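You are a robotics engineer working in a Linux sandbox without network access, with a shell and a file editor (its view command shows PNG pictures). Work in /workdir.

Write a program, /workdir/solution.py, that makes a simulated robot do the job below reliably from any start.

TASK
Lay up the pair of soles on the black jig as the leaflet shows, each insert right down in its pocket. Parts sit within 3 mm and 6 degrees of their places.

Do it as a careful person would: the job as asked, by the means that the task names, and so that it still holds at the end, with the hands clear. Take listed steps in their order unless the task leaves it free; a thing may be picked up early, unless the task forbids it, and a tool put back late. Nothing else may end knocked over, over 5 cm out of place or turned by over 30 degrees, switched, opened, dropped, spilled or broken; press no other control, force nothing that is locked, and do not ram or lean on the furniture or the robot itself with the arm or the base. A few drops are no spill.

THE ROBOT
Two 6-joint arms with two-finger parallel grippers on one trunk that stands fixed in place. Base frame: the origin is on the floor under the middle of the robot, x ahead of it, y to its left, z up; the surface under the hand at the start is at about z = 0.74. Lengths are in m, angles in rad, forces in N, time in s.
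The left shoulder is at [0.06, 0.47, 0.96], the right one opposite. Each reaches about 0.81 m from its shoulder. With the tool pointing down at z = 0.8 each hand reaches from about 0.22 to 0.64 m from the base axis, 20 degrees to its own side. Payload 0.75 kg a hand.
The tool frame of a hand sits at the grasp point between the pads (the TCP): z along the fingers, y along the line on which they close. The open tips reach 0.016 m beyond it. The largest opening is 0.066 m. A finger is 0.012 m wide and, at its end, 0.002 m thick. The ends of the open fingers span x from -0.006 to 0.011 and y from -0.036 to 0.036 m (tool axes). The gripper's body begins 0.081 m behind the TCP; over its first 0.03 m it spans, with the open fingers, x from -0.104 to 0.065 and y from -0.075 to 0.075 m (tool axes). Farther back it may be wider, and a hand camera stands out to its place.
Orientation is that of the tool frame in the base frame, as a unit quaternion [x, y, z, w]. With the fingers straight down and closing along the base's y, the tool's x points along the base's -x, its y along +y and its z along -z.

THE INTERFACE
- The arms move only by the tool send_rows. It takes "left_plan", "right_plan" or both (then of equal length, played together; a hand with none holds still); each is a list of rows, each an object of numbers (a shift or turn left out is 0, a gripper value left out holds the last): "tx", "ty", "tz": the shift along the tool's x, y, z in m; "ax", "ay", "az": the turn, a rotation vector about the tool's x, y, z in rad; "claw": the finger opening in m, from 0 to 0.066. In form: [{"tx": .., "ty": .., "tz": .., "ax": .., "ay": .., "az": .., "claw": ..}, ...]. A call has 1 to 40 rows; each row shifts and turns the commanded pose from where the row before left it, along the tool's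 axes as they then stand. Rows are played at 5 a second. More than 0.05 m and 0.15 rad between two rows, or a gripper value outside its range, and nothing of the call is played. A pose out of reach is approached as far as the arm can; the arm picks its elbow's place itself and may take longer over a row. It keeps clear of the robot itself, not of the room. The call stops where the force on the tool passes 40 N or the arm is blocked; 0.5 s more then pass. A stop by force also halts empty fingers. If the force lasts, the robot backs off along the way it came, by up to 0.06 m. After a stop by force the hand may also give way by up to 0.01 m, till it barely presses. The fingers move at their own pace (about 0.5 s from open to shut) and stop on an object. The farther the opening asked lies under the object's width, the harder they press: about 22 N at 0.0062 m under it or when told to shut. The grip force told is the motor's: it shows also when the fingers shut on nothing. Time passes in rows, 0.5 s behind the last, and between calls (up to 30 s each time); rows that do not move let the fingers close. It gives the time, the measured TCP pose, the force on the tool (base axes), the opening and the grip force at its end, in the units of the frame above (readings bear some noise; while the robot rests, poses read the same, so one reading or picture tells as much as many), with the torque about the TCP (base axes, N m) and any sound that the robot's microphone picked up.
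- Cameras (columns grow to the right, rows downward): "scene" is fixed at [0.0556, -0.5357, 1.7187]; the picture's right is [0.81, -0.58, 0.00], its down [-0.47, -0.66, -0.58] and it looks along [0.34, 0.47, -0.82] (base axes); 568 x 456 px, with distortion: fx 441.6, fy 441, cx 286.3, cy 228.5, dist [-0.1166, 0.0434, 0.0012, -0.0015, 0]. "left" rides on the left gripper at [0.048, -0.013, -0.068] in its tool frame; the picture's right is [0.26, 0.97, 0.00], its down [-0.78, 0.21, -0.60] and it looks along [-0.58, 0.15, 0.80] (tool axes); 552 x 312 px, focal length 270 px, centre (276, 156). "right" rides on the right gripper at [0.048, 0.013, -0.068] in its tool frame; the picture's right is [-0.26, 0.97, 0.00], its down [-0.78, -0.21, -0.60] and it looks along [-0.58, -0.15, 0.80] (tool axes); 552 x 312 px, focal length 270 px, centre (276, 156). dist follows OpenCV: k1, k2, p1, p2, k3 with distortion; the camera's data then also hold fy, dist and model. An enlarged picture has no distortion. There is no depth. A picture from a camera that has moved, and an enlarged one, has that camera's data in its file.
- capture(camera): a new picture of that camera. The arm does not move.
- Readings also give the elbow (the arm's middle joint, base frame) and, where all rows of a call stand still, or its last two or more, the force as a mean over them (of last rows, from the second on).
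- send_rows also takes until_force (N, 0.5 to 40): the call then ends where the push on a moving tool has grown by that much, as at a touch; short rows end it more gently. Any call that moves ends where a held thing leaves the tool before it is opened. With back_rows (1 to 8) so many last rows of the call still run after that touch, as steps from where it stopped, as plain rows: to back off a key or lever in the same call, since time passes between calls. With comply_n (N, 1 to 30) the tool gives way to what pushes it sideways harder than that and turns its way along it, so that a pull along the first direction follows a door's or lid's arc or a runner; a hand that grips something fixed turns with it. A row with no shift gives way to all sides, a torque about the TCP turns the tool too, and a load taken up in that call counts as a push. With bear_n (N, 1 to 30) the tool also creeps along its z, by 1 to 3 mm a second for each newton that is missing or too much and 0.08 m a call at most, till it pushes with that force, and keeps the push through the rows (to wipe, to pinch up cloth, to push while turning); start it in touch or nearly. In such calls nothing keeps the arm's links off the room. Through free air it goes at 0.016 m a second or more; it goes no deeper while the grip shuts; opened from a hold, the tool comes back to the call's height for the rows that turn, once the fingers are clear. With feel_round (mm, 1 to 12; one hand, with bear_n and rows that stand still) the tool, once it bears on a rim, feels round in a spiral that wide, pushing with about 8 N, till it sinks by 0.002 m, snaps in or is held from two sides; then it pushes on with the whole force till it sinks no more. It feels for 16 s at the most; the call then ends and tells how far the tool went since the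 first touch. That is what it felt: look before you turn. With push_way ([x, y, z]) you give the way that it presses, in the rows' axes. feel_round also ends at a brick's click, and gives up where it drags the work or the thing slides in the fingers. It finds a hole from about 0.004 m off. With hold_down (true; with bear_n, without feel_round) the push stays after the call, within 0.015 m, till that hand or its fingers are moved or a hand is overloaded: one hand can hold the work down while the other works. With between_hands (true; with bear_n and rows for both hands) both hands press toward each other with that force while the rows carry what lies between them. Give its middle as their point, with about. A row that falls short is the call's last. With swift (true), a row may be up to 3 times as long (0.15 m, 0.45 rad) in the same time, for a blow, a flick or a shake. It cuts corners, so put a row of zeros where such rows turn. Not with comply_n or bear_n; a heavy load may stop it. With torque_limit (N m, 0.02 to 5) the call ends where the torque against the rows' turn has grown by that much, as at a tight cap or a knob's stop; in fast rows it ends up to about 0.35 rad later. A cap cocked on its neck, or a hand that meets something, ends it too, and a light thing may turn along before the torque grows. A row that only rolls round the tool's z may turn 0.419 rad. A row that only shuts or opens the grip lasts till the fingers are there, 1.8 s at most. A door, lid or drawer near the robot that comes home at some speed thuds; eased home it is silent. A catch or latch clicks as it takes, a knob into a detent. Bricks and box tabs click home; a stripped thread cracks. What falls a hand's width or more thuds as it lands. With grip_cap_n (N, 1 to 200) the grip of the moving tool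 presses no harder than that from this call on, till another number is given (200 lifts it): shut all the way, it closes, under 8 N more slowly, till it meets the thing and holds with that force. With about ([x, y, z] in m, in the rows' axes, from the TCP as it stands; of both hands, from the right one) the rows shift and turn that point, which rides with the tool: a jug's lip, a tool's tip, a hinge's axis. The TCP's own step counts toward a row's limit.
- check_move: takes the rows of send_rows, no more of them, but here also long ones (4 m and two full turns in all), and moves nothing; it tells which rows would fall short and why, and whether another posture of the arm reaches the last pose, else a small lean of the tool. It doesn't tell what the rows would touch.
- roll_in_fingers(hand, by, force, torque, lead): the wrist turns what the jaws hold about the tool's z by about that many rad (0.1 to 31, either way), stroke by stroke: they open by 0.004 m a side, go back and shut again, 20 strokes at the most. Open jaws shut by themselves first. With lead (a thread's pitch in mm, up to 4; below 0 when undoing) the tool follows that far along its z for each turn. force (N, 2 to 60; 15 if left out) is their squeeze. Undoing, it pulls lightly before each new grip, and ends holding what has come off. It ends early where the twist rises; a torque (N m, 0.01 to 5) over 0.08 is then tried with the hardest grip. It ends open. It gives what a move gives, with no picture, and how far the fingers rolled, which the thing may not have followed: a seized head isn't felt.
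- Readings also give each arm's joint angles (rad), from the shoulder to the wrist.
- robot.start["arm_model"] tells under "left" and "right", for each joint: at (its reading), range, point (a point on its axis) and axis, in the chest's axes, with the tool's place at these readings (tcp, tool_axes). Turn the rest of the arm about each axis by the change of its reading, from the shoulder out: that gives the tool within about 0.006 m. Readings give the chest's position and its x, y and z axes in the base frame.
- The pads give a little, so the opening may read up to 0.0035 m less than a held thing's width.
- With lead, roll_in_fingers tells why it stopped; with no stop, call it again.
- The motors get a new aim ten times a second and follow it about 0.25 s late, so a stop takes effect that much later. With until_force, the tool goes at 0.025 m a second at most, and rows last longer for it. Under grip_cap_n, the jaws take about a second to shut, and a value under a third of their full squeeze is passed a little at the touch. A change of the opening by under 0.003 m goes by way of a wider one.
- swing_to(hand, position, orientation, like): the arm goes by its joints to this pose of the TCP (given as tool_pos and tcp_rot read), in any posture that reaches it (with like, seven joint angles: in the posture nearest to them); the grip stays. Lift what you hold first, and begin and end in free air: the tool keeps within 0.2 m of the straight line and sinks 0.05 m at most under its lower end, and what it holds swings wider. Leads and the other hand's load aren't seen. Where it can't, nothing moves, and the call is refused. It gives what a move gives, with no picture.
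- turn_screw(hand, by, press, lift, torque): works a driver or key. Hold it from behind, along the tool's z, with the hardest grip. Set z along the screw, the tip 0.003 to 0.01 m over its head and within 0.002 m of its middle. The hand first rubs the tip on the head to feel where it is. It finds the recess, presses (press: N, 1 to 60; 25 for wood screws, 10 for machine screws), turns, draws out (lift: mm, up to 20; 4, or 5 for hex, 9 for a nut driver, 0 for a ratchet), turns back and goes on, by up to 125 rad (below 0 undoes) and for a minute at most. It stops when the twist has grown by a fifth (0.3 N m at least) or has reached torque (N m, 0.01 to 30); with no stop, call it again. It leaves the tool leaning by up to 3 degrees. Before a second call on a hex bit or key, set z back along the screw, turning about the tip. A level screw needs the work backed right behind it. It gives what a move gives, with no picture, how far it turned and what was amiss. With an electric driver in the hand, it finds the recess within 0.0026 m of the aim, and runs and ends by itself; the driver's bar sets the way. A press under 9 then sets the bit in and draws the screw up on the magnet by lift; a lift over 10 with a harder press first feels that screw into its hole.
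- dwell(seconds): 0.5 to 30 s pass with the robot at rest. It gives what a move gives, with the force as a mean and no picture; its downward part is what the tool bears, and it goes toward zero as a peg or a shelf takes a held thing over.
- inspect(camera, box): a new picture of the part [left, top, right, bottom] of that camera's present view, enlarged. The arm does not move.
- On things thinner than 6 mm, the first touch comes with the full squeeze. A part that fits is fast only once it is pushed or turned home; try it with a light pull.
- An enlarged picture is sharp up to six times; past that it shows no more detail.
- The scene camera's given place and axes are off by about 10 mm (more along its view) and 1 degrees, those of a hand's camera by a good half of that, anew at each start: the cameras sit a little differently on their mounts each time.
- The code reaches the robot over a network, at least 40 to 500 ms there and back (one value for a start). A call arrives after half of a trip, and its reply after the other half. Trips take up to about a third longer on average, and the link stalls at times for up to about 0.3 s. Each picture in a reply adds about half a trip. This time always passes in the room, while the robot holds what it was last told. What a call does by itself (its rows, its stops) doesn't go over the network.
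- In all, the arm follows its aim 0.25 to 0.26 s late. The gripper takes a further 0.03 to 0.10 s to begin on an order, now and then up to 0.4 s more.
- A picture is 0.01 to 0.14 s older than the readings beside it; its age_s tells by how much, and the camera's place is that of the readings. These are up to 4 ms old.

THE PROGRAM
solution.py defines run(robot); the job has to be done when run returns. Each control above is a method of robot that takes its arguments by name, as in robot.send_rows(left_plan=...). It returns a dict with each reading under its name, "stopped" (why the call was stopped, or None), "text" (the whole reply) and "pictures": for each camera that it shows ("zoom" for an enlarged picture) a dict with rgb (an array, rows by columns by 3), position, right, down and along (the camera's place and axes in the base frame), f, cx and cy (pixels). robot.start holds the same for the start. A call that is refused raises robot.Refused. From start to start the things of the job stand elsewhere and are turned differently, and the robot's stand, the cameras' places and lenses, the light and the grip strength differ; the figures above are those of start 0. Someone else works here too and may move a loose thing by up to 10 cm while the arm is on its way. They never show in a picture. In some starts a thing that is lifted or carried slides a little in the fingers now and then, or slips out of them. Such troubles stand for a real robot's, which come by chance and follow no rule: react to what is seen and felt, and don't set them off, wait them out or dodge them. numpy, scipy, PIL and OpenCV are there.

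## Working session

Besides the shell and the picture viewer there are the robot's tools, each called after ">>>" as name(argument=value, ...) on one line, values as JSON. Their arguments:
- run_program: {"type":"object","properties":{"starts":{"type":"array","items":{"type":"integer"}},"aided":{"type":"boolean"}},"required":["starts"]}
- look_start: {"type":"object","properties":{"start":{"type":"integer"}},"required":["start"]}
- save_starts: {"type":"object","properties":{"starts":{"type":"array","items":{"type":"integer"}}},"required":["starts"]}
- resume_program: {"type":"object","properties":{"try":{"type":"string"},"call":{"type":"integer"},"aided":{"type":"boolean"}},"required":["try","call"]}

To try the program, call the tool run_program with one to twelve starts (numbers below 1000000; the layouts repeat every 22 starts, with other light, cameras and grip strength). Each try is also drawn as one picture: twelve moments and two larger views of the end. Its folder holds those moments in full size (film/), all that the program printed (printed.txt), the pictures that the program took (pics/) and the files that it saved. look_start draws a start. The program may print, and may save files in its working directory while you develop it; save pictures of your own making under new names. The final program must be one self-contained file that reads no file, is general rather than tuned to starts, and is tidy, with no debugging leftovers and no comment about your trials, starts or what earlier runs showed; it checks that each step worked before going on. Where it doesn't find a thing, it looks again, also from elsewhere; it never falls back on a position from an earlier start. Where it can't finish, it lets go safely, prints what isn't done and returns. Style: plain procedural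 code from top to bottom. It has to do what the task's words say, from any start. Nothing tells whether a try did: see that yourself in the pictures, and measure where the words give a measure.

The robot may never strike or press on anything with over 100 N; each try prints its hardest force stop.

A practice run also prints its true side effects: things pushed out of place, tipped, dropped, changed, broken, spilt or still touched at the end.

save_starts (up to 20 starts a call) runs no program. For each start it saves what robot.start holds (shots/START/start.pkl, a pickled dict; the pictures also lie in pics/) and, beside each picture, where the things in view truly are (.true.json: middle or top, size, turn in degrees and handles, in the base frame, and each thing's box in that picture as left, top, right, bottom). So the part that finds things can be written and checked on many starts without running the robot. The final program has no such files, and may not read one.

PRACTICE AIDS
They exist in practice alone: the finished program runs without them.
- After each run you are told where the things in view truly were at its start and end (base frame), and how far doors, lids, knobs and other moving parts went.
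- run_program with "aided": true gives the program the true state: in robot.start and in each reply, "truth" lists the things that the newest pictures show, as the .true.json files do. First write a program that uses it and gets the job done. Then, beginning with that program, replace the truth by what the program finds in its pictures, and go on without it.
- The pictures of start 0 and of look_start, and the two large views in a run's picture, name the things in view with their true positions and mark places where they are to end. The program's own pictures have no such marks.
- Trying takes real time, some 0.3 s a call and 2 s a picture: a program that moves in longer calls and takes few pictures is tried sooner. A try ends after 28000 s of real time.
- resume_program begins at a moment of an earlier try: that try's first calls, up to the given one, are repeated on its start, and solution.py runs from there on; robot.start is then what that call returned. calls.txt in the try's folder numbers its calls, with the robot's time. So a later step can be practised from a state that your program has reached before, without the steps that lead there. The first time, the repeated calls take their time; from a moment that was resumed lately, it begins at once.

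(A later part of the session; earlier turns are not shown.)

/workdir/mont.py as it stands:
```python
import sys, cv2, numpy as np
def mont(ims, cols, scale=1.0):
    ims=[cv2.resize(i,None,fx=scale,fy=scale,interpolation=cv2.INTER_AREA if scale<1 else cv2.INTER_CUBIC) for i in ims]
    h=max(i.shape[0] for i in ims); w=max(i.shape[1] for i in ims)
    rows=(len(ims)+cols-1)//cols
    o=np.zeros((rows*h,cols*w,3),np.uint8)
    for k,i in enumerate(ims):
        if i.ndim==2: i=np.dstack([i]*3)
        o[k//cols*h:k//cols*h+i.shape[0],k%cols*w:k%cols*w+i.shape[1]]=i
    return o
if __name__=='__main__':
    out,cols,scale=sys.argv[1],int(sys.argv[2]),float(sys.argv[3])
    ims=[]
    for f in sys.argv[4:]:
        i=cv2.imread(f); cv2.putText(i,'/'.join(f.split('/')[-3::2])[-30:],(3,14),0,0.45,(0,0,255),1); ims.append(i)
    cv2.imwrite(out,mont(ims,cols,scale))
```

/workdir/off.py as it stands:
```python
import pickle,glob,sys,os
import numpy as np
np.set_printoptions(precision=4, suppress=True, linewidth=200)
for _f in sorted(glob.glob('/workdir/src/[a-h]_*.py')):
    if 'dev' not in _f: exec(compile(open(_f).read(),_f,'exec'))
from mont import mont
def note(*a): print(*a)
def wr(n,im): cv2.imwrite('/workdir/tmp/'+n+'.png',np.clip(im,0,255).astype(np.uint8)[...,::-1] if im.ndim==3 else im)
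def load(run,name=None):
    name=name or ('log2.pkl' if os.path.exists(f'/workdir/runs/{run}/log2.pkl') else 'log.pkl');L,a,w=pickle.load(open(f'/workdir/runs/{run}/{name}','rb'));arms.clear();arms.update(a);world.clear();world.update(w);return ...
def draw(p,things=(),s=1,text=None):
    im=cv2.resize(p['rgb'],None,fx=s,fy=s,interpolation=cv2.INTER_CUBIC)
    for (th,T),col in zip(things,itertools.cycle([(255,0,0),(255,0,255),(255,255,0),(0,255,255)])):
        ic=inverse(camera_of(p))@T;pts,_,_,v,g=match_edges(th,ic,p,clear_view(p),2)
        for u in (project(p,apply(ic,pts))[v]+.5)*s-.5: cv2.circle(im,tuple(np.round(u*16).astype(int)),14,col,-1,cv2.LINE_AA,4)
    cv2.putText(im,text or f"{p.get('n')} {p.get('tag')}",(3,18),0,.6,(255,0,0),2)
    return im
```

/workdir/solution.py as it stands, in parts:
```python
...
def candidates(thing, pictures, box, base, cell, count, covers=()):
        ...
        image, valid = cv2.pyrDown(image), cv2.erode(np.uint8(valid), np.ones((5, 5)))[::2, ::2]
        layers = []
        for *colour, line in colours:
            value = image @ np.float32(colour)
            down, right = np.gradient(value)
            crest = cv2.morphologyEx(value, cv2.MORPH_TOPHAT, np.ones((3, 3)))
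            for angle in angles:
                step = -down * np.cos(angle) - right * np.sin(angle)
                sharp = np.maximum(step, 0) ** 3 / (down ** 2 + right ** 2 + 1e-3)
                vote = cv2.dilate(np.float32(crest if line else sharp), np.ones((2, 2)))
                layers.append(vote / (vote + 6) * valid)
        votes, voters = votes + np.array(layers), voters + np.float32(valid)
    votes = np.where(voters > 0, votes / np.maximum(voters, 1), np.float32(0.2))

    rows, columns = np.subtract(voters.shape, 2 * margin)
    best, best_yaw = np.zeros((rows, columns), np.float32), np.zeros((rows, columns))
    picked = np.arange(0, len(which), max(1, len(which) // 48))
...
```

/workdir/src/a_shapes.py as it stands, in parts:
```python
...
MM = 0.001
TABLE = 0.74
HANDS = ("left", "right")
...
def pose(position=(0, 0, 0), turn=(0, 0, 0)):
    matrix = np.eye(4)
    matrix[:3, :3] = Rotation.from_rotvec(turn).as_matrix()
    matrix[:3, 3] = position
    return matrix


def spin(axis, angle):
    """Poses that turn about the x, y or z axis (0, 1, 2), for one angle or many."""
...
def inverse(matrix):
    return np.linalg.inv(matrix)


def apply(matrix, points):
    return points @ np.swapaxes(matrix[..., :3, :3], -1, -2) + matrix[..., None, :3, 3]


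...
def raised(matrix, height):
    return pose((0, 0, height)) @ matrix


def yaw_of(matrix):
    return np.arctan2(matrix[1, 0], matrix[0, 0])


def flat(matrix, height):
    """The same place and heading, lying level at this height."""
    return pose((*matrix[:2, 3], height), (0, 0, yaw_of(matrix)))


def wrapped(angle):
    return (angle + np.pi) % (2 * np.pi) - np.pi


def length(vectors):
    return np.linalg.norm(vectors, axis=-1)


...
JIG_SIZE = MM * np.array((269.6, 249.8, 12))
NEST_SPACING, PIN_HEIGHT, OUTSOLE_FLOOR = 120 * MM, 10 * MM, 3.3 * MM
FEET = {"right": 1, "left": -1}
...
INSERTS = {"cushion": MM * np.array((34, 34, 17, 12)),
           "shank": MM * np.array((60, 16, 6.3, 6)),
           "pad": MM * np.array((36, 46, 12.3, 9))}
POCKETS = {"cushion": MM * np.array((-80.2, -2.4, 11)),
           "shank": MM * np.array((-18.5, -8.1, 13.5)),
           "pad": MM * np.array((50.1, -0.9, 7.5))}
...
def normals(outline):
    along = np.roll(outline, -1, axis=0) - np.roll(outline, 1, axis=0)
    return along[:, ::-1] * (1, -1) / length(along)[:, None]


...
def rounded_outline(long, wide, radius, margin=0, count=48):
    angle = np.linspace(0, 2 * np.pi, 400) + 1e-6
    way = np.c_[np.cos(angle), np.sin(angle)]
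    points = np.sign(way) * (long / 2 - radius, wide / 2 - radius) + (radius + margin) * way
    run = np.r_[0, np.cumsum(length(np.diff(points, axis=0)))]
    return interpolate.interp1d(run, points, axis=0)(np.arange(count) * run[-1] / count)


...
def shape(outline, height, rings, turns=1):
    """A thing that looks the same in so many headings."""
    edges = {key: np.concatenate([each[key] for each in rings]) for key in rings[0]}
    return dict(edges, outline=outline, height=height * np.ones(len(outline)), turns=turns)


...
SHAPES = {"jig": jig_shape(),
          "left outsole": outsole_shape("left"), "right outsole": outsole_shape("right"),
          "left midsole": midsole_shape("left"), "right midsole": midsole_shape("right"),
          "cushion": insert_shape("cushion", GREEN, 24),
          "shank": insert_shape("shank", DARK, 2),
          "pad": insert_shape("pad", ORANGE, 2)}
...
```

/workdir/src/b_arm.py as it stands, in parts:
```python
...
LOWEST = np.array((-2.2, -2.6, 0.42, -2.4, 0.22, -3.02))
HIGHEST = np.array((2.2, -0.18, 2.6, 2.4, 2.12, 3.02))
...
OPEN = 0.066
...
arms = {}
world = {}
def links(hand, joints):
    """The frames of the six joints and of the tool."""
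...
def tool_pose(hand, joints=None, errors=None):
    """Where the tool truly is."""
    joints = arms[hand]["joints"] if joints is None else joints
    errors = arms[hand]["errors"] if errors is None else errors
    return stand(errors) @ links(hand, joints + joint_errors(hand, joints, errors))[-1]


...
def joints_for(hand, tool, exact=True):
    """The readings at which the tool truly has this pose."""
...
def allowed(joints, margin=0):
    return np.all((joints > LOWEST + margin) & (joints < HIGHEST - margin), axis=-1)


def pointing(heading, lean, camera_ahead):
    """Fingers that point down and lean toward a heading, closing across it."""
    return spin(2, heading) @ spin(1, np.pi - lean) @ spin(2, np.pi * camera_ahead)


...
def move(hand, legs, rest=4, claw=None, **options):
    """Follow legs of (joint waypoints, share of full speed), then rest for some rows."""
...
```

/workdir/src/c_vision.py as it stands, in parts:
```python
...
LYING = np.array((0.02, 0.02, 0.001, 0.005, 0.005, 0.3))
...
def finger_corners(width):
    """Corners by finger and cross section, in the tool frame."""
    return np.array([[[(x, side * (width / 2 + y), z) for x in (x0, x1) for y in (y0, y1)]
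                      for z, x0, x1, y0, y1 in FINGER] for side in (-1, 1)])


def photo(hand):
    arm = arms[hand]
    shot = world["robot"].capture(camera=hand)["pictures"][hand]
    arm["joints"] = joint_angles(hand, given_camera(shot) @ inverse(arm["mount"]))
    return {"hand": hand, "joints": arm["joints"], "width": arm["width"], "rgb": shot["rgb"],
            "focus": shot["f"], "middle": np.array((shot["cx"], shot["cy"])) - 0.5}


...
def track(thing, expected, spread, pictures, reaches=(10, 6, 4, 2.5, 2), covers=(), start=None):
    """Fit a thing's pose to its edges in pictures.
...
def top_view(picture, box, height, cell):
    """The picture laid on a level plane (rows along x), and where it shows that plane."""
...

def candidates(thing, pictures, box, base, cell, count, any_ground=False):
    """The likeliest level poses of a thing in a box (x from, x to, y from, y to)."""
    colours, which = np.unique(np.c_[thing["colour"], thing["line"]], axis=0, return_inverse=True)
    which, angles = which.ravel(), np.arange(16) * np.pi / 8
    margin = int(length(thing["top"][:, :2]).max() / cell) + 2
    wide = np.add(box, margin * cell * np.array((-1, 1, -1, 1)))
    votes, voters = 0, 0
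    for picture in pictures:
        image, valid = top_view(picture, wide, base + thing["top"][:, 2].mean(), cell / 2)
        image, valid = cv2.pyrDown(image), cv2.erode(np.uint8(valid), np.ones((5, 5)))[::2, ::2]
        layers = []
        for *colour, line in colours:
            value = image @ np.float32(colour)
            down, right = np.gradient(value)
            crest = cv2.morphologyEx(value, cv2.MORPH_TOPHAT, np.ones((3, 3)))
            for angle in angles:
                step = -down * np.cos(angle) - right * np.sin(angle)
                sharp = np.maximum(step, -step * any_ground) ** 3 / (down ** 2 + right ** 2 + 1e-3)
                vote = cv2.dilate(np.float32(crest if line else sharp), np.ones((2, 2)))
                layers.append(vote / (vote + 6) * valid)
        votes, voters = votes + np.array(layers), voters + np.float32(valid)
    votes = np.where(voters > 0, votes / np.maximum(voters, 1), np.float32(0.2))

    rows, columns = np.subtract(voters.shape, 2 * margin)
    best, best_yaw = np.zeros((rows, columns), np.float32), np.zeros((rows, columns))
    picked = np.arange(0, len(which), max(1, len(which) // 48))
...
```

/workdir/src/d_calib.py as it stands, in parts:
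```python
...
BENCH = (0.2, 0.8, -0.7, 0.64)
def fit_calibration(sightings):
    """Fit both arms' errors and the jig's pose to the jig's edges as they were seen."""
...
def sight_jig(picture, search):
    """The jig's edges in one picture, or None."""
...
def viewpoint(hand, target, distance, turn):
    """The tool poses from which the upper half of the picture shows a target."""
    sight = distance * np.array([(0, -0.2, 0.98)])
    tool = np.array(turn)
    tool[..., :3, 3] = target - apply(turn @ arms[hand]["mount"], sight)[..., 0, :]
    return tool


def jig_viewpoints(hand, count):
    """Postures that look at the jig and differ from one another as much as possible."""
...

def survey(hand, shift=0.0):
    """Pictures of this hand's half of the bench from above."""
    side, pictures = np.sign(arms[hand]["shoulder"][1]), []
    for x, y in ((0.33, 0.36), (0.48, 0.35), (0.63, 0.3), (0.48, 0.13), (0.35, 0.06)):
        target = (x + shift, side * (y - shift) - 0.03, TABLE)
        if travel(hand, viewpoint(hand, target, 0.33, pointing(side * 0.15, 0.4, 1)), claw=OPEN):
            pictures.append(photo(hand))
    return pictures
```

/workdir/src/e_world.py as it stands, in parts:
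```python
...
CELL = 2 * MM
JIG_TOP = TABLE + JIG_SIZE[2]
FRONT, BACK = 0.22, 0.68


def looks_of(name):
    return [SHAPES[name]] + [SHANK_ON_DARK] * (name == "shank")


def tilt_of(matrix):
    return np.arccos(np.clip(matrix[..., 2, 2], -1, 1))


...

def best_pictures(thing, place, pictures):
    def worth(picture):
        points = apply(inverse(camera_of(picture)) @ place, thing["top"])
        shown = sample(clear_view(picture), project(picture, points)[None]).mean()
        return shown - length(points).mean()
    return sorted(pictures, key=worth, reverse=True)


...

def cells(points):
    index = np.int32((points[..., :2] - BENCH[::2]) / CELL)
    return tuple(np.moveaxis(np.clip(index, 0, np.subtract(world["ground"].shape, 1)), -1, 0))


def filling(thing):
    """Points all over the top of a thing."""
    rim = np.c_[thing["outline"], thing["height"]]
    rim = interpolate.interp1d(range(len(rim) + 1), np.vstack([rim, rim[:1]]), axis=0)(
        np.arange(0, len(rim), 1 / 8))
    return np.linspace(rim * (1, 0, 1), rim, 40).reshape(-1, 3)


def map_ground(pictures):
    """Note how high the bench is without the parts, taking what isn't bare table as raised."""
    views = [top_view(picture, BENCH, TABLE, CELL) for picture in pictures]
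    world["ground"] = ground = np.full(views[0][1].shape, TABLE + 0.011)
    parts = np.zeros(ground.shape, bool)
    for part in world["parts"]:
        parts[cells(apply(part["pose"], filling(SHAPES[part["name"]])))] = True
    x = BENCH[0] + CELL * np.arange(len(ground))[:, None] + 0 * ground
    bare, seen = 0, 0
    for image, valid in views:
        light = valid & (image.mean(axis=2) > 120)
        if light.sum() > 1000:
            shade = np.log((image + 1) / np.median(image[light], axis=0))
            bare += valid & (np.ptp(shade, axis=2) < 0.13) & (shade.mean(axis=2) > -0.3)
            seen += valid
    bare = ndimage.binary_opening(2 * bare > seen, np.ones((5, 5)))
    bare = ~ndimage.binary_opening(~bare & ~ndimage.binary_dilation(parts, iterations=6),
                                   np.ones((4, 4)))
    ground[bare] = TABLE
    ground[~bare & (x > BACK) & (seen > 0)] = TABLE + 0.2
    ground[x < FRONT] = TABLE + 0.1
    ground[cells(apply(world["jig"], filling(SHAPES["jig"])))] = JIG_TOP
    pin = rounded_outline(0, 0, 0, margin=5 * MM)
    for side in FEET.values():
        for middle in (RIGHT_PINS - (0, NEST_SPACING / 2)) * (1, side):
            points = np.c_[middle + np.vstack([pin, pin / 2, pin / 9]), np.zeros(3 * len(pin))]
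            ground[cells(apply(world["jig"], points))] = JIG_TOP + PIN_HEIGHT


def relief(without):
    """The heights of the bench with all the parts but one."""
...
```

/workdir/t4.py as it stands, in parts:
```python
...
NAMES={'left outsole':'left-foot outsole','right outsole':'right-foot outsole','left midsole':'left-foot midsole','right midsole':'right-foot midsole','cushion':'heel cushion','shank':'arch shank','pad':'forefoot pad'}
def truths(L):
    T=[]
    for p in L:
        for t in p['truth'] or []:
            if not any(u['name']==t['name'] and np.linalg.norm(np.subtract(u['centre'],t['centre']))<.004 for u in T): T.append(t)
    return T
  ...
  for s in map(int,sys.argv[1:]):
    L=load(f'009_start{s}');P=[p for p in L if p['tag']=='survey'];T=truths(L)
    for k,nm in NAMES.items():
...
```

```bash
cd /workdir; python - <<'E'
s=open('src/e_world.py').read()
a=s.index('def best_pictures');b=s.index('def cells')
s=s[:a]+'''def note_table_colour(hand, pictures):
    pixels = np.vstack([image[valid] for image, valid in
                        (top_view(picture, BENCH, TABLE, 2 * CELL) for picture in pictures)])
    brightness = pixels.mean(axis=1)
    arms[hand]["table"] = np.median(pixels[brightness > 0.7 * np.percentile(brightness, 80)], axis=0)


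def shades(pictures, box, height):
    """The pictures merged on a level plane, as logarithms of colour over the table's colour."""
    layers = []
    for picture in pictures:
        image, valid = top_view(picture, box, height, CELL)
        shade = np.log((image + 1) / arms[picture["hand"]]["table"])
        layers.append(np.where(valid[..., None], np.float32(shade), np.float32(9)))
    layers = np.sort(layers, axis=0)
    count = np.sum(layers < 9, axis=0, keepdims=True)
    middle = [np.take_along_axis(layers, np.maximum(count - k, 0) // 2, axis=0)[0] for k in (0, 1)]
    return np.mean(middle, axis=0), count[0, ..., 0] > 0


def insert_candidates(name, shade, box, base):
    """(Score, pose) of the patches that have an insert's colour and outline."""
    colour, brightness_spread, hue_spread = INSERT_SHADES[name]
    off = shade - np.log(colour)
    like = np.exp(-0.5 * (off.mean(axis=2) / brightness_spread) ** 2
                  - 0.5 * (np.ptp(off, axis=2) / hue_spread) ** 2)
    yaws, scores = np.arange(0, 2 * np.pi / SHAPES[name]["turns"], np.pi / 20), []
    for yaw in yaws:
        masks = np.zeros((3, 45, 45), np.float32)
        for mask, margin in zip(masks, (-2 * MM, 2 * MM, 7 * MM)):
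            outline = rounded_outline(*INSERTS[name][:3], margin) @ spin(2, yaw)[:2, :2].T
            cv2.fillPoly(mask, [np.int32(8 * (outline[:, ::-1] / CELL + 22))], 1, shift=3)
        inside, around = masks[0], masks[2] - masks[1]
        scores.append(cv2.filter2D(like, -1, inside / inside.sum() - around / around.sum()))
    best, best_yaw = np.max(scores, axis=0), yaws[np.argmax(scores, axis=0)]
    return [(best[i, j], pose((box[0] + i * CELL, box[2] + j * CELL, base), (0, 0, best_yaw[i, j])))
            for i, j in np.argwhere((best == ndimage.maximum_filter(best, 19)) & (best > 0.15))]


def search(name, pictures, box, base):
    """(Score, pose) of whatever looks like such a part lying at this height in a box."""
    thing, found = SHAPES[name], []
    if name in INSERTS:
        return insert_candidates(name, shades(pictures, box, base + INSERTS[name][3])[0], box, base)
    for score, guess in candidates(thing, pictures, box, base, 2 * CELL, 3):
        fits = [track(thing, guess, LYING, [picture], (5, 4, 3, 2)) for picture in pictures]
        fit = max(fits, key=lambda each: each["fit"] * min(1, each["seen"] / 0.5))
        found.append((score * fit["fit"], fit["pose"]))
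    return found


def jig_box():
    x, y = world["jig"][:2, 3]
    return x - 0.17, x + 0.17, y - 0.16, y + 0.16


'''+s[b:]
s=s.replace('''FRONT, BACK = 0.22, 0.68
''','''FRONT, BACK = 0.22, 0.68
# An insert's colour as a share of the table's, and how far its brightness and hue may stray.
INSERT_SHADES = {"cushion": ((0.35, 0.97, 0.56), 0.4, 0.45),
                 "shank": ((0.53, 0.57, 0.66), 0.19, 0.14),
                 "pad": ((1.15, 0.7, 0.33), 0.3, 0.35)}
''')
a=s.index('    views = [top_view(picture, BENCH, TABLE, CELL) for picture in pictures]');b=s.index('    ground[x < FRONT]')
s=s[:a]+'''    shade, seen = shades(pictures, BENCH, TABLE)
    world["ground"] = ground = np.full(seen.shape, TABLE + 0.011)
    parts = np.zeros(seen.shape, bool)
    for part in world["parts"]:
        parts[cells(apply(part["pose"], filling(SHAPES[part["name"]])))] = True
    bare = seen & (np.ptp(shade, axis=2) < 0.13) & (shade.mean(axis=2) > -0.35)
    bare = ndimage.binary_opening(bare, np.ones((5, 5))) | ndimage.binary_dilation(parts, None, 6)
    bare = ndimage.binary_closing(bare, np.ones((5, 5)))
    x = BENCH[0] + CELL * np.indices(seen.shape)[0]
    ground[bare] = TABLE
    ground[~bare & seen & (x > BACK)] = TABLE + 0.2
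'''+s[b:]
open('src/e_world.py','w').write(s)
s=open('src/c_vision.py').read()
s=s.replace(", any_ground=False):","):").replace("np.maximum(step, -step * any_ground)","np.maximum(step, 0)")
open('src/c_vision.py','w').write(s)
E
cat > t6.py <<'E'
from off import *
from t4 import truths,NAMES
import time
ims=[]
for s in map(int,sys.argv[1:]):
    L=load(f'009_start{s}');P=[p for p in L if p['tag']=='survey'];T=truths(L);world['parts']=[]
    for h in HANDS: note_table_colour(h,[p for p in P if p['hand']==h])
    for k,nm in list(NAMES.items())[4:]:
        t=time.time()
        C=search(k,P,BENCH,TABLE)
        if k=='shank': C+=search(k,L,jig_box(),JIG_TOP)
        C.sort(key=lambda c:-c[0]);o=''
        for i,(sc,g) in enumerate(C[:5 if k=='shank' else 3 if k in INSERTS else 2]):
            tt=min([u for u in T if u['name']==nm],key=lambda u:np.linalg.norm(np.subtract(u['centre'][:2],g[:2,3])))
            d=np.linalg.norm(g[:2,3]-tt['centre'][:2])*1000;o+=f' | {sc:.2f} {"ok"+str(T.index(tt)) if d<20 else g[:3,3].round(2)}'
        print(s,k,round(time.time()-t,1),o)
E
python t6.py 0 1 2 3 5 8 9 10
```

```text
0 cushion 1.4  | 0.89 ok2 | 0.79 ok7 | 0.33 [0.24 0.56 0.74]
0 shank 3.6  | 0.83 ok8 | 0.77 ok3 | 0.55 [0.73 0.31 0.74] | 0.54 [0.52 0.47 0.74] | 0.53 [0.75 0.11 0.74]
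0 pad 2.1  | 0.92 ok9 | 0.79 ok4 | 0.27 [ 0.8  -0.12  0.74]
1 cushion 0.9  | 0.91 ok7 | 0.90 ok2 | 0.26 [0.28 0.61 0.74]
1 shank 1.9  | 0.70 ok8 | 0.64 ok3 | 0.64 ok8 | 0.53 [ 0.35 -0.1   0.74] | 0.50 [0.62 0.17 0.74]
1 pad 1.5  | 0.77 ok4 | 0.75 ok9
2 cushion 0.7  | 0.86 ok2 | 0.85 ok6 | 0.31 [0.32 0.57 0.74]
2 shank 1.7  | 0.81 ok13 | 0.76 ok7 | 0.49 [0.6  0.13 0.74] | 0.47 [0.41 0.03 0.75] | 0.46 [0.57 0.31 0.74]
2 pad 1.3  | 0.93 ok3 | 0.93 ok8
3 cushion 0.7  | 0.87 ok7 | 0.79 ok2 | 0.21 [0.22 0.5  0.74]
3 shank 1.9  | 0.80 ok3 | 0.73 [0.58 0.38 0.74] | 0.60 ok8 | 0.53 [0.77 0.12 0.74] | 0.52 [0.64 0.15 0.74]
3 pad 1.3  | 0.92 ok9 | 0.83 ok4
5 cushion 0.8  | 0.89 ok7 | 0.76 ok2 | 0.37 [0.3  0.57 0.74]
5 shank 1.7  | 0.70 ok3 | 0.67 ok8 | 0.60 [ 0.31 -0.66  0.74] | 0.57 [ 0.76 -0.03  0.74] | 0.56 [0.39 0.4  0.74]
5 pad 1.4  | 0.59 ok9 | 0.42 ok4
8 cushion 0.8  | 0.87 ok7 | 0.76 ok2 | 0.27 [ 0.23 -0.2   0.74]
8 shank 2.6  | 0.70 ok3 | 0.65 ok8 | 0.53 [0.56 0.4  0.74] | 0.52 [ 0.28 -0.57  0.74] | 0.50 [0.63 0.18 0.74]
8 pad 1.5  | 0.73 ok9 | 0.66 ok4
9 cushion 1.4  | 0.88 ok7 | 0.86 ok2 | 0.30 [0.4  0.6  0.74]
9 shank 3.3  | 0.72 ok13 | 0.69 ok3 | 0.68 [0.53 0.43 0.74] | 0.61 [0.54 0.4  0.74] | 0.50 [0.61 0.13 0.74]
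9 pad 1.9  | 0.95 ok4 | 0.91 ok8
10 cushion 1.4  | 0.90 ok7 | 0.83 ok2 | 0.24 [ 0.22 -0.34  0.74]
10 shank 2.6  | 0.54 ok3 | 0.54 ok8 | 0.53 [0.74 0.09 0.74] | 0.52 [ 0.2  -0.64  0.74] | 0.51 [0.76 0.06 0.74]
10 pad 1.8  | 0.89 ok4 | 0.89 ok9
```

```bash
cd /workdir; python - <<'E'
s=open('src/e_world.py').read()
a=s.index('    for yaw in yaws:\n        masks');b=s.index('    best, best_yaw = np.max(scores')
s=s[:a]+'''    long, wide, radius, _ = INSERTS[name]
    grid = CELL * np.moveaxis(np.mgrid[-22:23, -22:23], 0, -1)
    for yaw in yaws:
        local = grid @ spin(2, yaw)[:2, :2]
        beyond = np.abs(local) - (long / 2 - radius, wide / 2 - radius)
        out = length(np.maximum(beyond, 0)) - radius
        around = (out > 2 * MM) & (out < 7 * MM)
        ends = around & (beyond[..., 0] > beyond[..., 1])
        inside, *outside = (cv2.filter2D(like, -1, mask / mask.sum()) for mask in (
            out < -2 * MM, around, ends & (local[..., 0] > 0), ends & (local[..., 0] < 0)))
        scores.append(inside - 0.5 * (outside[0] + np.max(outside, axis=0)))
'''+s[b:]
open('src/e_world.py','w').write(s)
E
sed -i "s/list(NAMES.items())\[4:\]/list(NAMES.items())[5:6]/; s/C=search(k,P,BENCH,TABLE)/C=search(k,P,(.22,.7,-.58,.52),TABLE)/" t6.py; python t6.py 0 1 2 3 5 8 9 10
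```

```text
0 shank 5.0  | 0.83 ok8 | 0.80 ok3 | 0.54 [0.53 0.47 0.74] | 0.49 [0.63 0.13 0.74] | 0.48 [0.65 0.17 0.74]
1 shank 4.5  | 0.65 ok3 | 0.62 ok8 | 0.51 [0.63 0.19 0.74] | 0.49 [0.62 0.16 0.74] | 0.47 [0.38 0.42 0.74]
2 shank 3.8  | 0.81 ok13 | 0.75 ok7 | 0.46 [0.7  0.16 0.74] | 0.46 [0.58 0.32 0.74] | 0.45 [0.61 0.16 0.74]
3 shank 4.1  | 0.82 ok3 | 0.73 [0.58 0.38 0.74] | 0.62 ok8 | 0.50 [ 0.56 -0.08  0.74] | 0.50 [0.65 0.17 0.74]
5 shank 5.2  | 0.72 ok3 | 0.64 ok8 | 0.57 [0.39 0.4  0.74] | 0.53 [ 0.22 -0.52  0.74] | 0.49 [0.52 0.16 0.74]
8 shank 4.8  | 0.70 ok3 | 0.65 ok8 | 0.59 [ 0.28 -0.58  0.74] | 0.52 [0.56 0.4  0.74] | 0.50 [0.63 0.18 0.74]
9 shank 3.6  | 0.74 ok13 | 0.73 ok3 | 0.56 [0.52 0.43 0.74] | 0.49 [0.54 0.4  0.74] | 0.49 [0.61 0.15 0.74]
10 shank 2.4  | 0.57 ok3 | 0.53 ok8 | 0.49 [0.35 0.04 0.75] | 0.47 [0.55 0.12 0.74] | 0.47 [0.56 0.15 0.74]
```

```bash
cd /workdir; python - <<'E'
s=open('src/e_world.py').read()
s=s.replace("def insert_candidates(name, shade, box, base):","def insert_candidates(name, pictures, box, base):")
s=s.replace('''    off = shade - np.log(colour)
''','''    long, wide, radius, height = INSERTS[name]
    shade, seen = shades(pictures, box, base + height)
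    off = shade - np.log(colour)
''')
s=s.replace('''    yaws, scores = np.arange(0, 2''','''    like[~seen] = 0.5
    yaws, scores = np.arange(0, 2''').replace("    long, wide, radius, _ = INSERTS[name]\n","")
s=s.replace("insert_candidates(name, shades(pictures, box, base + INSERTS[name][3])[0], box, base)","insert_candidates(name, pictures, box, base)")
s+='''def covers_point(part, point, margin=0):
    """Whether a point lies over or under a part."""
    local = apply(inverse(part["pose"]), np.array([point]))[0, :2] / MM
    outline = np.float32(SHAPES[part["name"]]["outline"] / MM)
    return cv2.pointPolygonTest(outline, tuple(local), True) > -margin / MM


def find_parts(overview, close_ups):
    """List the parts, each at the likeliest place that is left for it."""
    world["parts"] = []
    for name in list(SHAPES)[1:] + list(INSERTS):
        part = {"name": name, "pose": None, "place": None}
        world["parts"].append(part)
    for part in world["parts"]:
        name = part["name"]
        found = search(name, overview, (FRONT, BACK + 0.06 * (name != "shank"), -0.58, 0.52), TABLE)
        if name == "shank":
            found += search(name, overview + close_ups, jig_box(), JIG_TOP)
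        part["pose"] = likeliest(part, found)


def likeliest(part, found):
    """The best of these (score, pose) that isn't some other part."""
    ranked = []
    for score, place in found:
        for other in world["parts"]:
            if other is not part and other["pose"] is not None:
                if other["name"] == part["name"] and covers_point(other, place[:3, 3], 4 * MM):
                    score = 0
                elif other["name"].endswith("outsole") and covers_point(other, place[:3, 3]):
                    score -= 0.25
        ranked.append((score, place))
    score, place = max(ranked, key=lambda each: each[0], default=(0, None))
    note("likeliest", part["name"], sorted([round(r[0], 2) for r in ranked])[::-1][:3], place is not None and place[:3, 3])
    return place if score > 0.3 else None


'''
s=s.replace('''    for part in world["parts"]:
        parts[cells(apply(part["pose"], filling(SHAPES[part["name"]])))] = True''','''    for part in lying_parts():
        parts[cells(apply(part["pose"], filling(SHAPES[part["name"]])))] = True''')
s=s.replace('''    for part in world["parts"]:
        if part is not without:
            points''','''    for part in lying_parts():
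        if part is not without:
            points''')
s=s.replace('''def map_ground(''','''def lying_parts():
    return [part for part in world["parts"] if part["pose"] is not None]


def map_ground(''')
open('src/e_world.py','w').write(s)

s=open('src/d_calib.py').read()
a=s.index('def survey(')
s=s[:a]+'''def survey(hand, shift=0.0):
    """Pictures of this hand's half of the bench from above."""
    side, pictures = np.sign(arms[hand]["shoulder"][1]), []
    for x, y, heading, lean in ((0.5, 0.45, 1.75, 0.45), (0.33, 0.36, 0.15, 0.4),
                                (0.48, 0.35, 0.15, 0.4), (0.63, 0.35, 0.15, 0.5),
                                (0.64, 0.15, -0.1, 0.6), (0.48, 0.13, 0, 0.4), (0.34, 0.06, 0, 0.4)):
        target = (x + shift, side * (y - shift) - 0.03, TABLE)
        if travel(hand, viewpoint(hand, target, 0.33, pointing(side * heading, lean, 1)), OPEN):
            pictures.append(photo(hand))
    return pictures


def calibrate(hand, overview, sightings):
    """Look at the jig from many postures and fit the arm's errors. Returns the pictures."""
    close_ups = []
    for picture in overview[:-3:-1] + overview[2:3]:
        fit = sight_jig(picture, not any(each["hand"] == hand for each, _ in sightings))
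        if fit:
            world.setdefault("jig", flat(fit["pose"], TABLE))
            sightings.append((picture, fit["matches"]))
            fit_calibration(sightings)
    if "jig" not in world:
        return close_ups
    for joints in jig_viewpoints(hand, 9):
        travel(hand, tool_pose(hand, joints))
        picture = photo(hand)
        fit = sight_jig(picture, False) or sight_jig(picture, True)
        if fit:
            close_ups.append(picture)
            sightings.append((picture, fit["matches"]))
            rms = fit_calibration(sightings)
    note("calibrated", hand, len(close_ups), rms)
    return close_ups


'''
open('src/d_calib.py','w').write(s)
E
cat > src/f_plan.py <<'E'
# ---------------------------------------------------------------- getting about

CRUISE = TABLE + 0.07
FINGERTIP = np.array((0.002, 0, 0.0155))
# Outer corners of the hand camera and of the gripper's body, in the tool frame.
HOUSING = MM * np.array([(x, y, z) for x, half, z in (
    (67, 30, -55), (30, 75, -81), (-30, 75, -81), (-70, 25, -90), (-100, 25, -94), (-110, 25, -115))
    for y in (-half, 0, half)])


def hand_points(width):
    corners = finger_corners(width)
    tips = [corners[:, 0] + share * (corners[:, 1] - corners[:, 0])
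            for share in (0, 0.07, 0.15, 0.27, 0.45, 0.7, 1)]
    return np.vstack([np.reshape(tips, (-1, 3)), corners[:, 2:].reshape(-1, 3), HOUSING])


def body_points(hand):
    """Points of the hand and of what it holds."""
    points, load = hand_points(OPEN), arms[hand]["load"]
    if load is None:
        return points
    outline = SHAPES[load["name"]]["outline"][::4]
    return np.vstack([points, apply(inverse(load["grip"]), np.c_[outline, np.zeros(len(outline))])])


def nearest_joints(hand, tool, near):
    """Allowed joints that come closest to a pose without a full turn of the wrist."""
    return np.clip(near + wrapped(joints_for(hand, tool) - near), LOWEST - 0.08, HIGHEST + 0.08)


def slopes(hand, joints):
    """How the tool shifts and turns with each joint."""
    frames = links(hand, joints)
    axes = np.stack([frames[i][..., :3, axis] for i, axis in enumerate((2, 1, 1, 0, 1, 0))], -1)
    levers = np.stack([(frames[-1] - frame)[..., :3, 3] for frame in frames[:-1]], -1)
    return np.cross(axes, levers, axis=-2), axes


def route(hand, start, goal):
    """Joint waypoints above all that lies about, clear of the leaflet, with a load kept level."""
    share = np.linspace(0, 1, 17)[:, None]
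    path = straight = start + share * (goal - start)
    first, last = tool_pose(hand, np.array([start, goal]))
    places = first[:3, 3] + share * (last - first)[:3, 3]
    body, load = body_points(hand), arms[hand]["load"]
    back = np.maximum(np.maximum(apply(first, body)[:, 0].max() - 0.15 * share[:, 0], BACK),
                      apply(last, body)[:, 0].max() - 0.15 * (1 - share[:, 0]))
    for turn in range(14):
        tools = tool_pose(hand, path)
        points = apply(tools, body)
        if turn > 2:
            floor = np.where(points[..., 0] < FRONT + 0.01, TABLE + 0.13, CRUISE)
            places[:, 2] += 0.7 * np.maximum(floor - points[..., 2], 0).max(axis=1)
            places[:, 0] -= 0.7 * np.maximum(points[..., 0].max(axis=1) - back, 0)
        shifts, turns = slopes(hand, path)
        rows, misses = [shifts / 0.01, np.tile(np.eye(6) / 0.4, (len(path), 1, 1))], [
            (places - tools[:, :3, 3]) / 0.01, (straight - path) / 0.4]
        if load:
            up = tools[:, :3, :3] @ load["grip"][2, :3]
            rows.append(turns[:, :2] / 0.15)
            misses.append(np.cross(up, (0, 0, 1))[:, :2] / 0.15)
        step = np.linalg.pinv(np.hstack(rows)) @ np.hstack(misses)[..., None]
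        path = np.clip(path + np.clip(0.7 * step[..., 0], -0.2, 0.2),
                       np.minimum(LOWEST, straight), np.maximum(HIGHEST, straight))
    return [*path[1:-1], goal]


def column(hand, joints):
    """Joint waypoints from a posture straight up to the height for travel."""
    tool = tool_pose(hand, joints)
    rise = CRUISE - apply(tool, body_points(hand))[:, 2].min()
    return [nearest_joints(hand, raised(tool, height), joints)
            for height in np.linspace(0, max(rise, 0), 4)]


def travel(hand, tool, claw=None):
    """Go up, over and down to a pose. Tells whether the hand got there."""
    arm, goal = arms[hand], joints_for(hand, tool)
    if not allowed(goal, -0.08):
        note("not allowed", hand, goal)
        return False
    up, down = column(hand, arm["aim"]), column(hand, goal)[::-1]
    legs = [(up, 0.5), (route(hand, up[-1], down[0]), 0.8 if arm["load"] else 1), (down, 0.4)]
    return move(hand, legs, rest=2, claw=claw)


def glide(hand, tool, pace=0.25, trim=1.0, **options):
    """Go a short way straight, making up for so much of the joints' present lag."""
    arm = arms[hand]
    aim = nearest_joints(hand, tool, arm["joints"]) + trim * (arm["aim"] - arm["joints"])
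    return move(hand, [([aim], pace)], rest=2, **options)


def rise(hand, height, shift=(0, 0), **options):
    """Lift the hand; the shoulder goes first, since friction holds it back the longest."""
    arm = arms[hand]
    ahead = np.array((0, -0.022, 0, 0, 0, 0))
    tool = tool_pose(hand)
    path = [nearest_joints(hand, pose((*aside, up)) @ tool, arm["joints"]) + ahead for aside, up in (
        ((0, 0), 4 * MM), ((0, 0), min(height, 0.025)), (shift, height))]
    return move(hand, [(path[:1], 0.2), (path[1:], 0.4)], rest=2, **options)


# ---------------------------------------------------------------- choosing grips

LEANS = (-0.15, 0.1, 0.3, 0.42, 0.52, 0.61, 0.7)
# How high above a part's underside the fingertips take it.
TIP_HEIGHT = {"outsole": 4 * MM, "midsole": 10 * MM, "cushion": 5.5 * MM,
              "shank": 2.3 * MM, "pad": 4 * MM}


def kind_of(name):
    return name.split()[-1]


def grips_of(name):
    """All grips on a part: the hand, the tool's pose in the part's frame, the width, a cost."""
    kind = kind_of(name)
    if kind == "cushion":
        holds = [((0, 0), 0, 0)]
    elif kind == "shank":
        holds = [((x * MM, 0), 0, abs(x) / 10) for x in (0, -7, 7, -15, 15)]
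    elif kind == "pad":
        holds = [((0, 0), np.radians(angle), cost) for angle, cost in (
            (0, 0), (90, 0), (28, 0.6), (152, 0.6), (45, 1), (135, 1), (60, 1.2), (120, 1.2))]
    else:
        side = FEET[name.split()[0]]
        holds = [((-31.8 * MM, -7.8 * MM * side), turn - 0.037 * side, 0) for turn in (0, np.pi)]
    grips = []
    for (middle, heading, cost), lean, hand in itertools.product(holds, LEANS, HANDS):
        tool = pointing(heading, lean, True)
        tool[:3, 3] = (*middle, TIP_HEIGHT[kind] + 3.5 * MM * abs(lean)) - tool[:3, :3] @ FINGERTIP
        outline = (SHAPES[name]["outline"] - middle) @ spin(2, heading)[:2, :2]
        width = np.ptp(outline[np.abs(outline[:, 0]) < 5 * MM, 1])
        grips.append({"hand": hand, "tool": tool, "width": width,
                      "cost": cost + 2.5 * (lean - 0.42) ** 2 + 3 * max(lean - 0.55, 0)})
    return grips


def opening(grip):
    return min(grip["width"] + 10 * MM, OPEN)


def alike(name, places):
    """All the poses in which a part looks as it does in these."""
    turns = SHAPES[name]["turns"]
    return places[..., None, :, :] @ spin(2, np.arange(turns) * 2 * np.pi / turns)


def grip_costs(grip, places, heights):
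    """How awkward a grip is on a part in these poses; infinite where it can't be had."""
    hand, tools = grip["hand"], places.reshape(-1, 4, 4) @ grip["tool"]
    joints = joints_for(hand, np.array([tools, raised(tools, 0.07)]), exact=False)
    room = np.minimum(joints - LOWEST, HIGHEST - joints).min(axis=0)
    costs = np.sum(np.maximum(1 - room / (0.1, 0.1, 0.3, 0.2, 0.3, 0.15), 0) ** 2, axis=1) * 3
    costs[room.min(axis=1) < 0] = np.inf
    if heights is not None:
        possible = np.isfinite(costs)
        points = apply(tools[possible], hand_points(opening(grip)))
        margins = np.where(np.arange(points.shape[1]) < 56, 0.5 * MM, 6 * MM)
        overlap = (heights[cells(points)] + margins - points[..., 2]).max(axis=1, initial=0)
        costs[possible] += np.minimum(overlap, 0.012) / MM * 1.5
    return costs.reshape(places.shape[:-2])


def free_spots(name, heights, on_jig):
    """Poses in which a part can be laid down clear of everything."""
    thing, small = SHAPES[name], name in INSERTS
    yaws = np.arange(0, 2 * np.pi / thing["turns"] - 0.01, np.pi / 12)
    outline = thing["outline"][::3]
    margin = 25 * MM if small else 7 * MM
    grown = outline + margin * normals(outline)
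    points = np.vstack([np.c_[grown * share, 0 * grown[:, 0]] for share in (1, 0.7, 0.3)])
    spots = []
    for level, box, step in [(TABLE, (0.29, 0.63, -0.5, 0.45), 0.03)] + [
            (JIG_TOP, jig_box(), 0.02 if small else 0.01)] * on_jig:
        clear = ndimage.binary_erosion(np.abs(heights - level) < MM, iterations=2)
        for x, y in itertools.product(np.arange(*box[:2], step), np.arange(*box[2:], step)):
            if clear[cells(np.array((x, y)))]:
                places = pose((x, y, level)) @ spin(2, yaws)
                spots.extend(places[clear[cells(apply(places, points))].all(axis=1)])
    return np.reshape(spots, (-1, 4, 4))


def plan(part, target, set_aside=False):
    """The next carry toward a target: grip, where it takes the part and where it leaves it.

    Where no grip serves at both ends, the part is laid down on the way and taken anew."""
    name, grips = part["name"], grips_of(part["name"])
    heights = relief(part)
    wider = ndimage.maximum_filter(heights, 3)
    starts, ends = alike(name, part["pose"]), alike(name, target)
    taking = np.array([grip_costs(grip, starts, wider) for grip in grips])
    leaving = np.array([grip_costs(grip, ends, None) + grip["cost"] for grip in grips])
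    to_go = leaving.min(axis=1)
    totals = taking.min(axis=1) + to_go + (np.inf if set_aside else 0)
    best = totals.argmin()
    end = ends[leaving[best].argmin()], True
    if totals[best] > 4:
        places = free_spots(name, heights, on_jig=not set_aside)
        spots = alike(name, places)
        at_spots = np.array([grip_costs(grip, spots, wider) + grip["cost"] / 2 for grip in grips])
        there = at_spots.min(axis=2)
        detour = 4 + 3 * (length(places[:, :2, 3] - part["pose"][:2, 3])
                          + length(places[:, :2, 3] - target[:2, 3]))
        for _ in range(2):
            by_spot = there + (there + to_go[:, None]).min(axis=0) + detour
            to_go = np.minimum(to_go, by_spot.min(axis=1, initial=np.inf))
        by_spot += taking.min(axis=1)[:, None]
        if by_spot.min(initial=np.inf) < totals[best]:
            best, spot = np.unravel_index(by_spot.argmin(), by_spot.shape)
            totals[best], end = by_spot.min(), (spots[spot, at_spots[best, spot].argmin()], False)
    note("plan", name, grips[best]["hand"], f"cost {totals[best]:.1f} take {taking[best].min():.1f} lean {np.arccos(-grips[best]['tool'][2, 2]):.2f}", end[1], end[0][:3, 3], round(yaw_of(end[0]), 2))
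    if np.isfinite(totals[best]):
        return grips[best], starts[taking[best].argmin()], *end


def seat_of(name, foot):
    """Where a part belongs, on what has been laid before it."""
    kind, side = kind_of(name), FEET[foot]
    below = {"outsole": None, "midsole": "outsole"}.get(kind, "midsole")
    base = [part for part in world["parts"] if part["name"] == f"{foot} {below}"]
    if kind == "outsole":
        return None, pose((0, -side * NEST_SPACING / 2, JIG_SIZE[2]))
    if kind == "midsole":
        return base[0], pose((0, 0, OUTSOLE_FLOOR))
    return base[0], pose(POCKETS[kind] * (1, side, 1))


E
cat > t8.py <<'E'
from off import *
import time,json
NAMES={'left-foot outsole':'left outsole','right-foot outsole':'right outsole','left-foot midsole':'left midsole','right-foot midsole':'right midsole','heel cushion':'cushion','arch shank':'shank','forefoot pad':'pad'}
def setup(s):
    L=load(f'009_start{s}');P=[p for p in L if p['tag']=='survey']
    for h in HANDS: note_table_colour(h,[p for p in P if p['hand']==h])
    find_parts(P,[p for p in L if p['tag']!='survey']);map_ground(P)
def routecheck(grip,a,b,name):
    hand=grip['hand'];arms[hand]['load']=dict(name=name,grip=grip['tool'])
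    q0=column(hand,joints_for(hand,a@grip['tool']))[-1];q1=column(hand,joints_for(hand,b@grip['tool']))[-1]
    R=np.array([q0]+route(hand,q0,q1));D=np.concatenate([np.linspace(u,v,4) for u,v in zip(R,R[1:])]);T=tool_pose(hand,D);B=apply(T,body_points(hand))
    print('     route low %.0f high %.0f xmax %.2f tilt %.0f step %.2f roll %.1f %.1f'%((B[...,2].min()-TABLE)*1e3,(B[...,2].min(1).max()-TABLE)*1e3,B[...,0].max(),np.degrees(tilt_of(T@inverse(grip['tool'])).max()),np.abs(np.diff(R,axis=0)).max(),q0[5],q1[5]))
    arms[hand]['load']=None
if __name__=='__main__':
  for s in map(int,sys.argv[1:]):
    _n=note;note=lambda *a:0;setup(s);note=_n;print('START',s)
    def carry(part,target,aside=False):
        for i in range(4):
            t=time.time();r=plan(part,target,aside)
            if not r: print('   FAIL');part['pose']=target;return
            routecheck(r[0],r[1],r[2],part['name']);part['pose']=r[2]
            if time.time()-t>3: print('   slow',time.time()-t)
            if r[3] or aside: return
    for p in lying_parts():
        if p['name']=='shank' and p['pose'][2,3]>TABLE+.008: carry(p,world['jig']@pose((-.02,np.sign(p['pose'][1,3]+.05)*.06,.03)),True)
    for kind in TIP_HEIGHT:
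        for foot in FEET:
            c=[p for p in lying_parts() if p['name'] in(kind,f'{foot} {kind}') and not p['place']]
            if not c: print('missing',kind);continue
            p=min(c,key=lambda p:p['pose'][1,3]*FEET[foot]);base,off=seat_of(p['name'],foot)
            if base is not None and base['pose'] is None: continue
            carry(p,(base['pose'] if base else world['jig'])@off);p['place']=foot
E
python t8.py 0 3
```

```text
likeliest left outsole [np.float64(0.72), np.float64(0.47), np.float64(0.1)] [0.5644 0.1576 0.7398]
likeliest right outsole [np.float64(0.6), np.float64(0.22), np.float64(0.07)] [0.5234 0.3884 0.7389]
likeliest left midsole [np.float64(0.82), np.float64(0.39), np.float64(0.26)] [ 0.5306 -0.2774  0.7398]
likeliest right midsole [np.float64(0.7), np.float64(0.38), np.float64(0.24)] [ 0.5691 -0.4209  0.739 ]
likeliest cushion [np.float64(0.87), np.float64(0.81), np.float64(0.36)] [0.326 0.274 0.74 ]
likeliest shank [np.float64(0.83), np.float64(0.8), np.float64(0.46)] [0.276 0.13  0.74 ]
likeliest pad [np.float64(0.94), np.float64(0.81), np.float64(0.36)] [ 0.282 -0.26   0.74 ]
likeliest cushion [np.float64(0.81), np.float64(0.36), np.float64(0.25)] [0.362 0.118 0.74 ]
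likeliest shank [np.float64(0.8), np.float64(0.46), np.float64(0.44)] [ 0.4906 -0.068   0.752 ]
likeliest pad [np.float64(0.81), np.float64(0.36), np.float64(0.3)] [ 0.374 -0.252  0.74 ]
START 0
plan shank right cost 5.6 take 0.0 lean 0.42 False [ 0.35 -0.32  0.74] 3.14
     route low 70 high 70 xmax 0.57 tilt 2 step 0.11 roll 2.0 0.3
plan right outsole left cost inf take 0.0 lean 0.15 True [ 0.4821 -0.112   0.752 ] -0.01
   FAIL
plan left outsole left cost 0.0 take 0.0 lean 0.42 True [0.4831 0.008  0.752 ] -0.01
     route low 70 high 70 xmax 0.68 tilt 1 step 0.03 roll 2.3 2.0
plan right midsole right cost 0.3 take 0.0 lean 0.10 True [ 0.4821 -0.112   0.7553] -0.01
     route low 70 high 71 xmax 0.68 tilt 2 step 0.05 roll 0.0 0.7
plan left midsole right cost 5.1 take 0.0 lean 0.10 False [ 0.53 -0.26  0.74] -0.26
     route low 70 high 70 xmax 0.69 tilt 1 step 0.15 roll 0.1 -2.4
plan left midsole right cost 0.1 take 0.0 lean 0.52 True [0.4831 0.008  0.7553] -0.01
     route low 70 high 70 xmax 0.64 tilt 1 step 0.07 roll -1.7 -1.9
plan cushion right cost 0.0 take 0.0 lean 0.52 True [ 0.4019 -0.1137  0.7663] -0.01
     route low 70 high 70 xmax 0.42 tilt 2 step 0.07 roll -2.6 -1.6
plan cushion left cost 0.0 take 0.0 lean 0.42 True [0.4029 0.0111 0.7663] -0.01
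     route low 70 high 70 xmax 0.43 tilt 1 step 0.07 roll 1.0 1.9
plan shank right cost 0.0 take 0.0 lean 0.42 True [ 0.4635 -0.12    0.7688] -0.01
     route low 70 high 70 xmax 0.51 tilt 3 step 0.17 roll 0.3 -2.0
plan shank left cost 18.0 take 18.0 lean 0.42 True [0.4647 0.0162 0.7688] -0.01
     route low 70 high 70 xmax 0.50 tilt 1 step 0.11 roll 0.3 2.1
plan pad right cost 0.0 take 0.0 lean 0.42 True [ 0.5322 -0.1133  0.7628] -0.01
     route low 70 high 71 xmax 0.56 tilt 7 step 0.29 roll 0.8 -2.2
plan pad right cost 0.7 take 0.0 lean 0.52 True [0.5332 0.0084 0.7628] -0.01
     route low 70 high 71 xmax 0.57 tilt 4 step 0.18 roll -0.0 -2.6
likeliest left outsole [np.float64(0.5), np.float64(0.42), np.float64(0.13)] [0.5625 0.1645 0.7405]
likeliest right outsole [np.float64(0.6), np.float64(0.29), np.float64(-0.13)] [0.4955 0.3835 0.7398]
likeliest left midsole [np.float64(0.84), np.float64(0.3), np.float64(0.18)] [ 0.5143 -0.2793  0.7398]
likeliest right midsole [np.float64(0.61), np.float64(0.55), np.float64(0.26)] [ 0.6373 -0.4144  0.7401]
likeliest cushion [np.float64(0.87), np.float64(0.79), np.float64(0.34)] [0.436 0.292 0.74 ]
likeliest shank [np.float64(0.82), np.float64(0.62), np.float64(0.5)] [ 0.5524 -0.0679  0.752 ]
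likeliest pad [np.float64(0.95), np.float64(0.87), np.float64(0.32)] [ 0.366 -0.38   0.74 ]
likeliest cushion [np.float64(0.79), np.float64(0.34), np.float64(0.27)] [0.35  0.144 0.74 ]
likeliest shank [np.float64(0.62), np.float64(0.46), np.float64(0.35)] [ 0.348 -0.26   0.74 ]
likeliest pad [np.float64(0.87), np.float64(0.32), np.float64(0.29)] [ 0.354 -0.298  0.74 ]
START 3
plan shank left cost 14.6 take 5.0 lean 0.70 False [0.41 0.13 0.74] -1.57
     route low 39 high 113 xmax 0.58 tilt 38 step 2.21 roll 2.5 -1.2
plan right outsole left cost inf take 0.0 lean 0.15 True [ 0.5373 -0.1219  0.752 ] -0.02
   FAIL
plan left outsole left cost 0.3 take 0.0 lean 0.61 True [ 0.5396 -0.002   0.752 ] -0.02
     route low 70 high 70 xmax 0.67 tilt 1 step 0.05 roll 1.8 1.9
plan right midsole right cost 5.5 take 1.8 lean 0.15 True [ 0.5373 -0.1219  0.7553] -0.02
     route low 70 high 71 xmax 0.76 tilt 4 step 0.18 roll 0.1 -2.5
plan left midsole right cost 5.7 take 0.0 lean 0.30 False [ 0.53 -0.26  0.74] -0.26
     route low 70 high 71 xmax 0.65 tilt 5 step 0.22 roll -2.4 0.5
plan left midsole right cost 0.6 take 0.0 lean 0.70 True [ 0.5396 -0.002   0.7553] -0.02
     route low 70 high 70 xmax 0.65 tilt 1 step 0.08 roll -1.4 -1.9
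plan cushion right cost 0.3 take 0.2 lean 0.52 True [ 0.457  -0.1227  0.7663] -0.02
     route low 51 high 77 xmax 0.54 tilt 29 step 1.92 roll 2.8 -1.8
plan cushion left cost 0.0 take 0.0 lean 0.42 True [0.4595 0.002  0.7663] -0.02
     route low 70 high 70 xmax 0.49 tilt 1 step 0.09 roll 1.6 2.1
plan shank right cost 0.7 take 0.0 lean 0.30 True [ 0.5186 -0.1297  0.7688] -0.02
     route low 70 high 70 xmax 0.57 tilt 5 step 0.25 roll 0.9 -2.3
plan shank left cost 0.5 take 0.0 lean 0.61 True [0.5213 0.0065 0.7688] -0.02
     route low 50 high 89 xmax 0.59 tilt 31 step 1.95 roll -1.4 2.0
plan pad right cost 0.0 take 0.0 lean 0.42 True [ 0.5873 -0.1238  0.7628] -0.02
     route low 70 high 70 xmax 0.62 tilt 3 step 0.18 roll 0.2 -2.4
plan pad right cost 1.5 take 0.0 lean 0.70 True [ 0.5897 -0.0021  0.7628] -0.02
     route low 70 high 70 xmax 0.61 tilt 7 step 0.21 roll 0.1 -2.7
```

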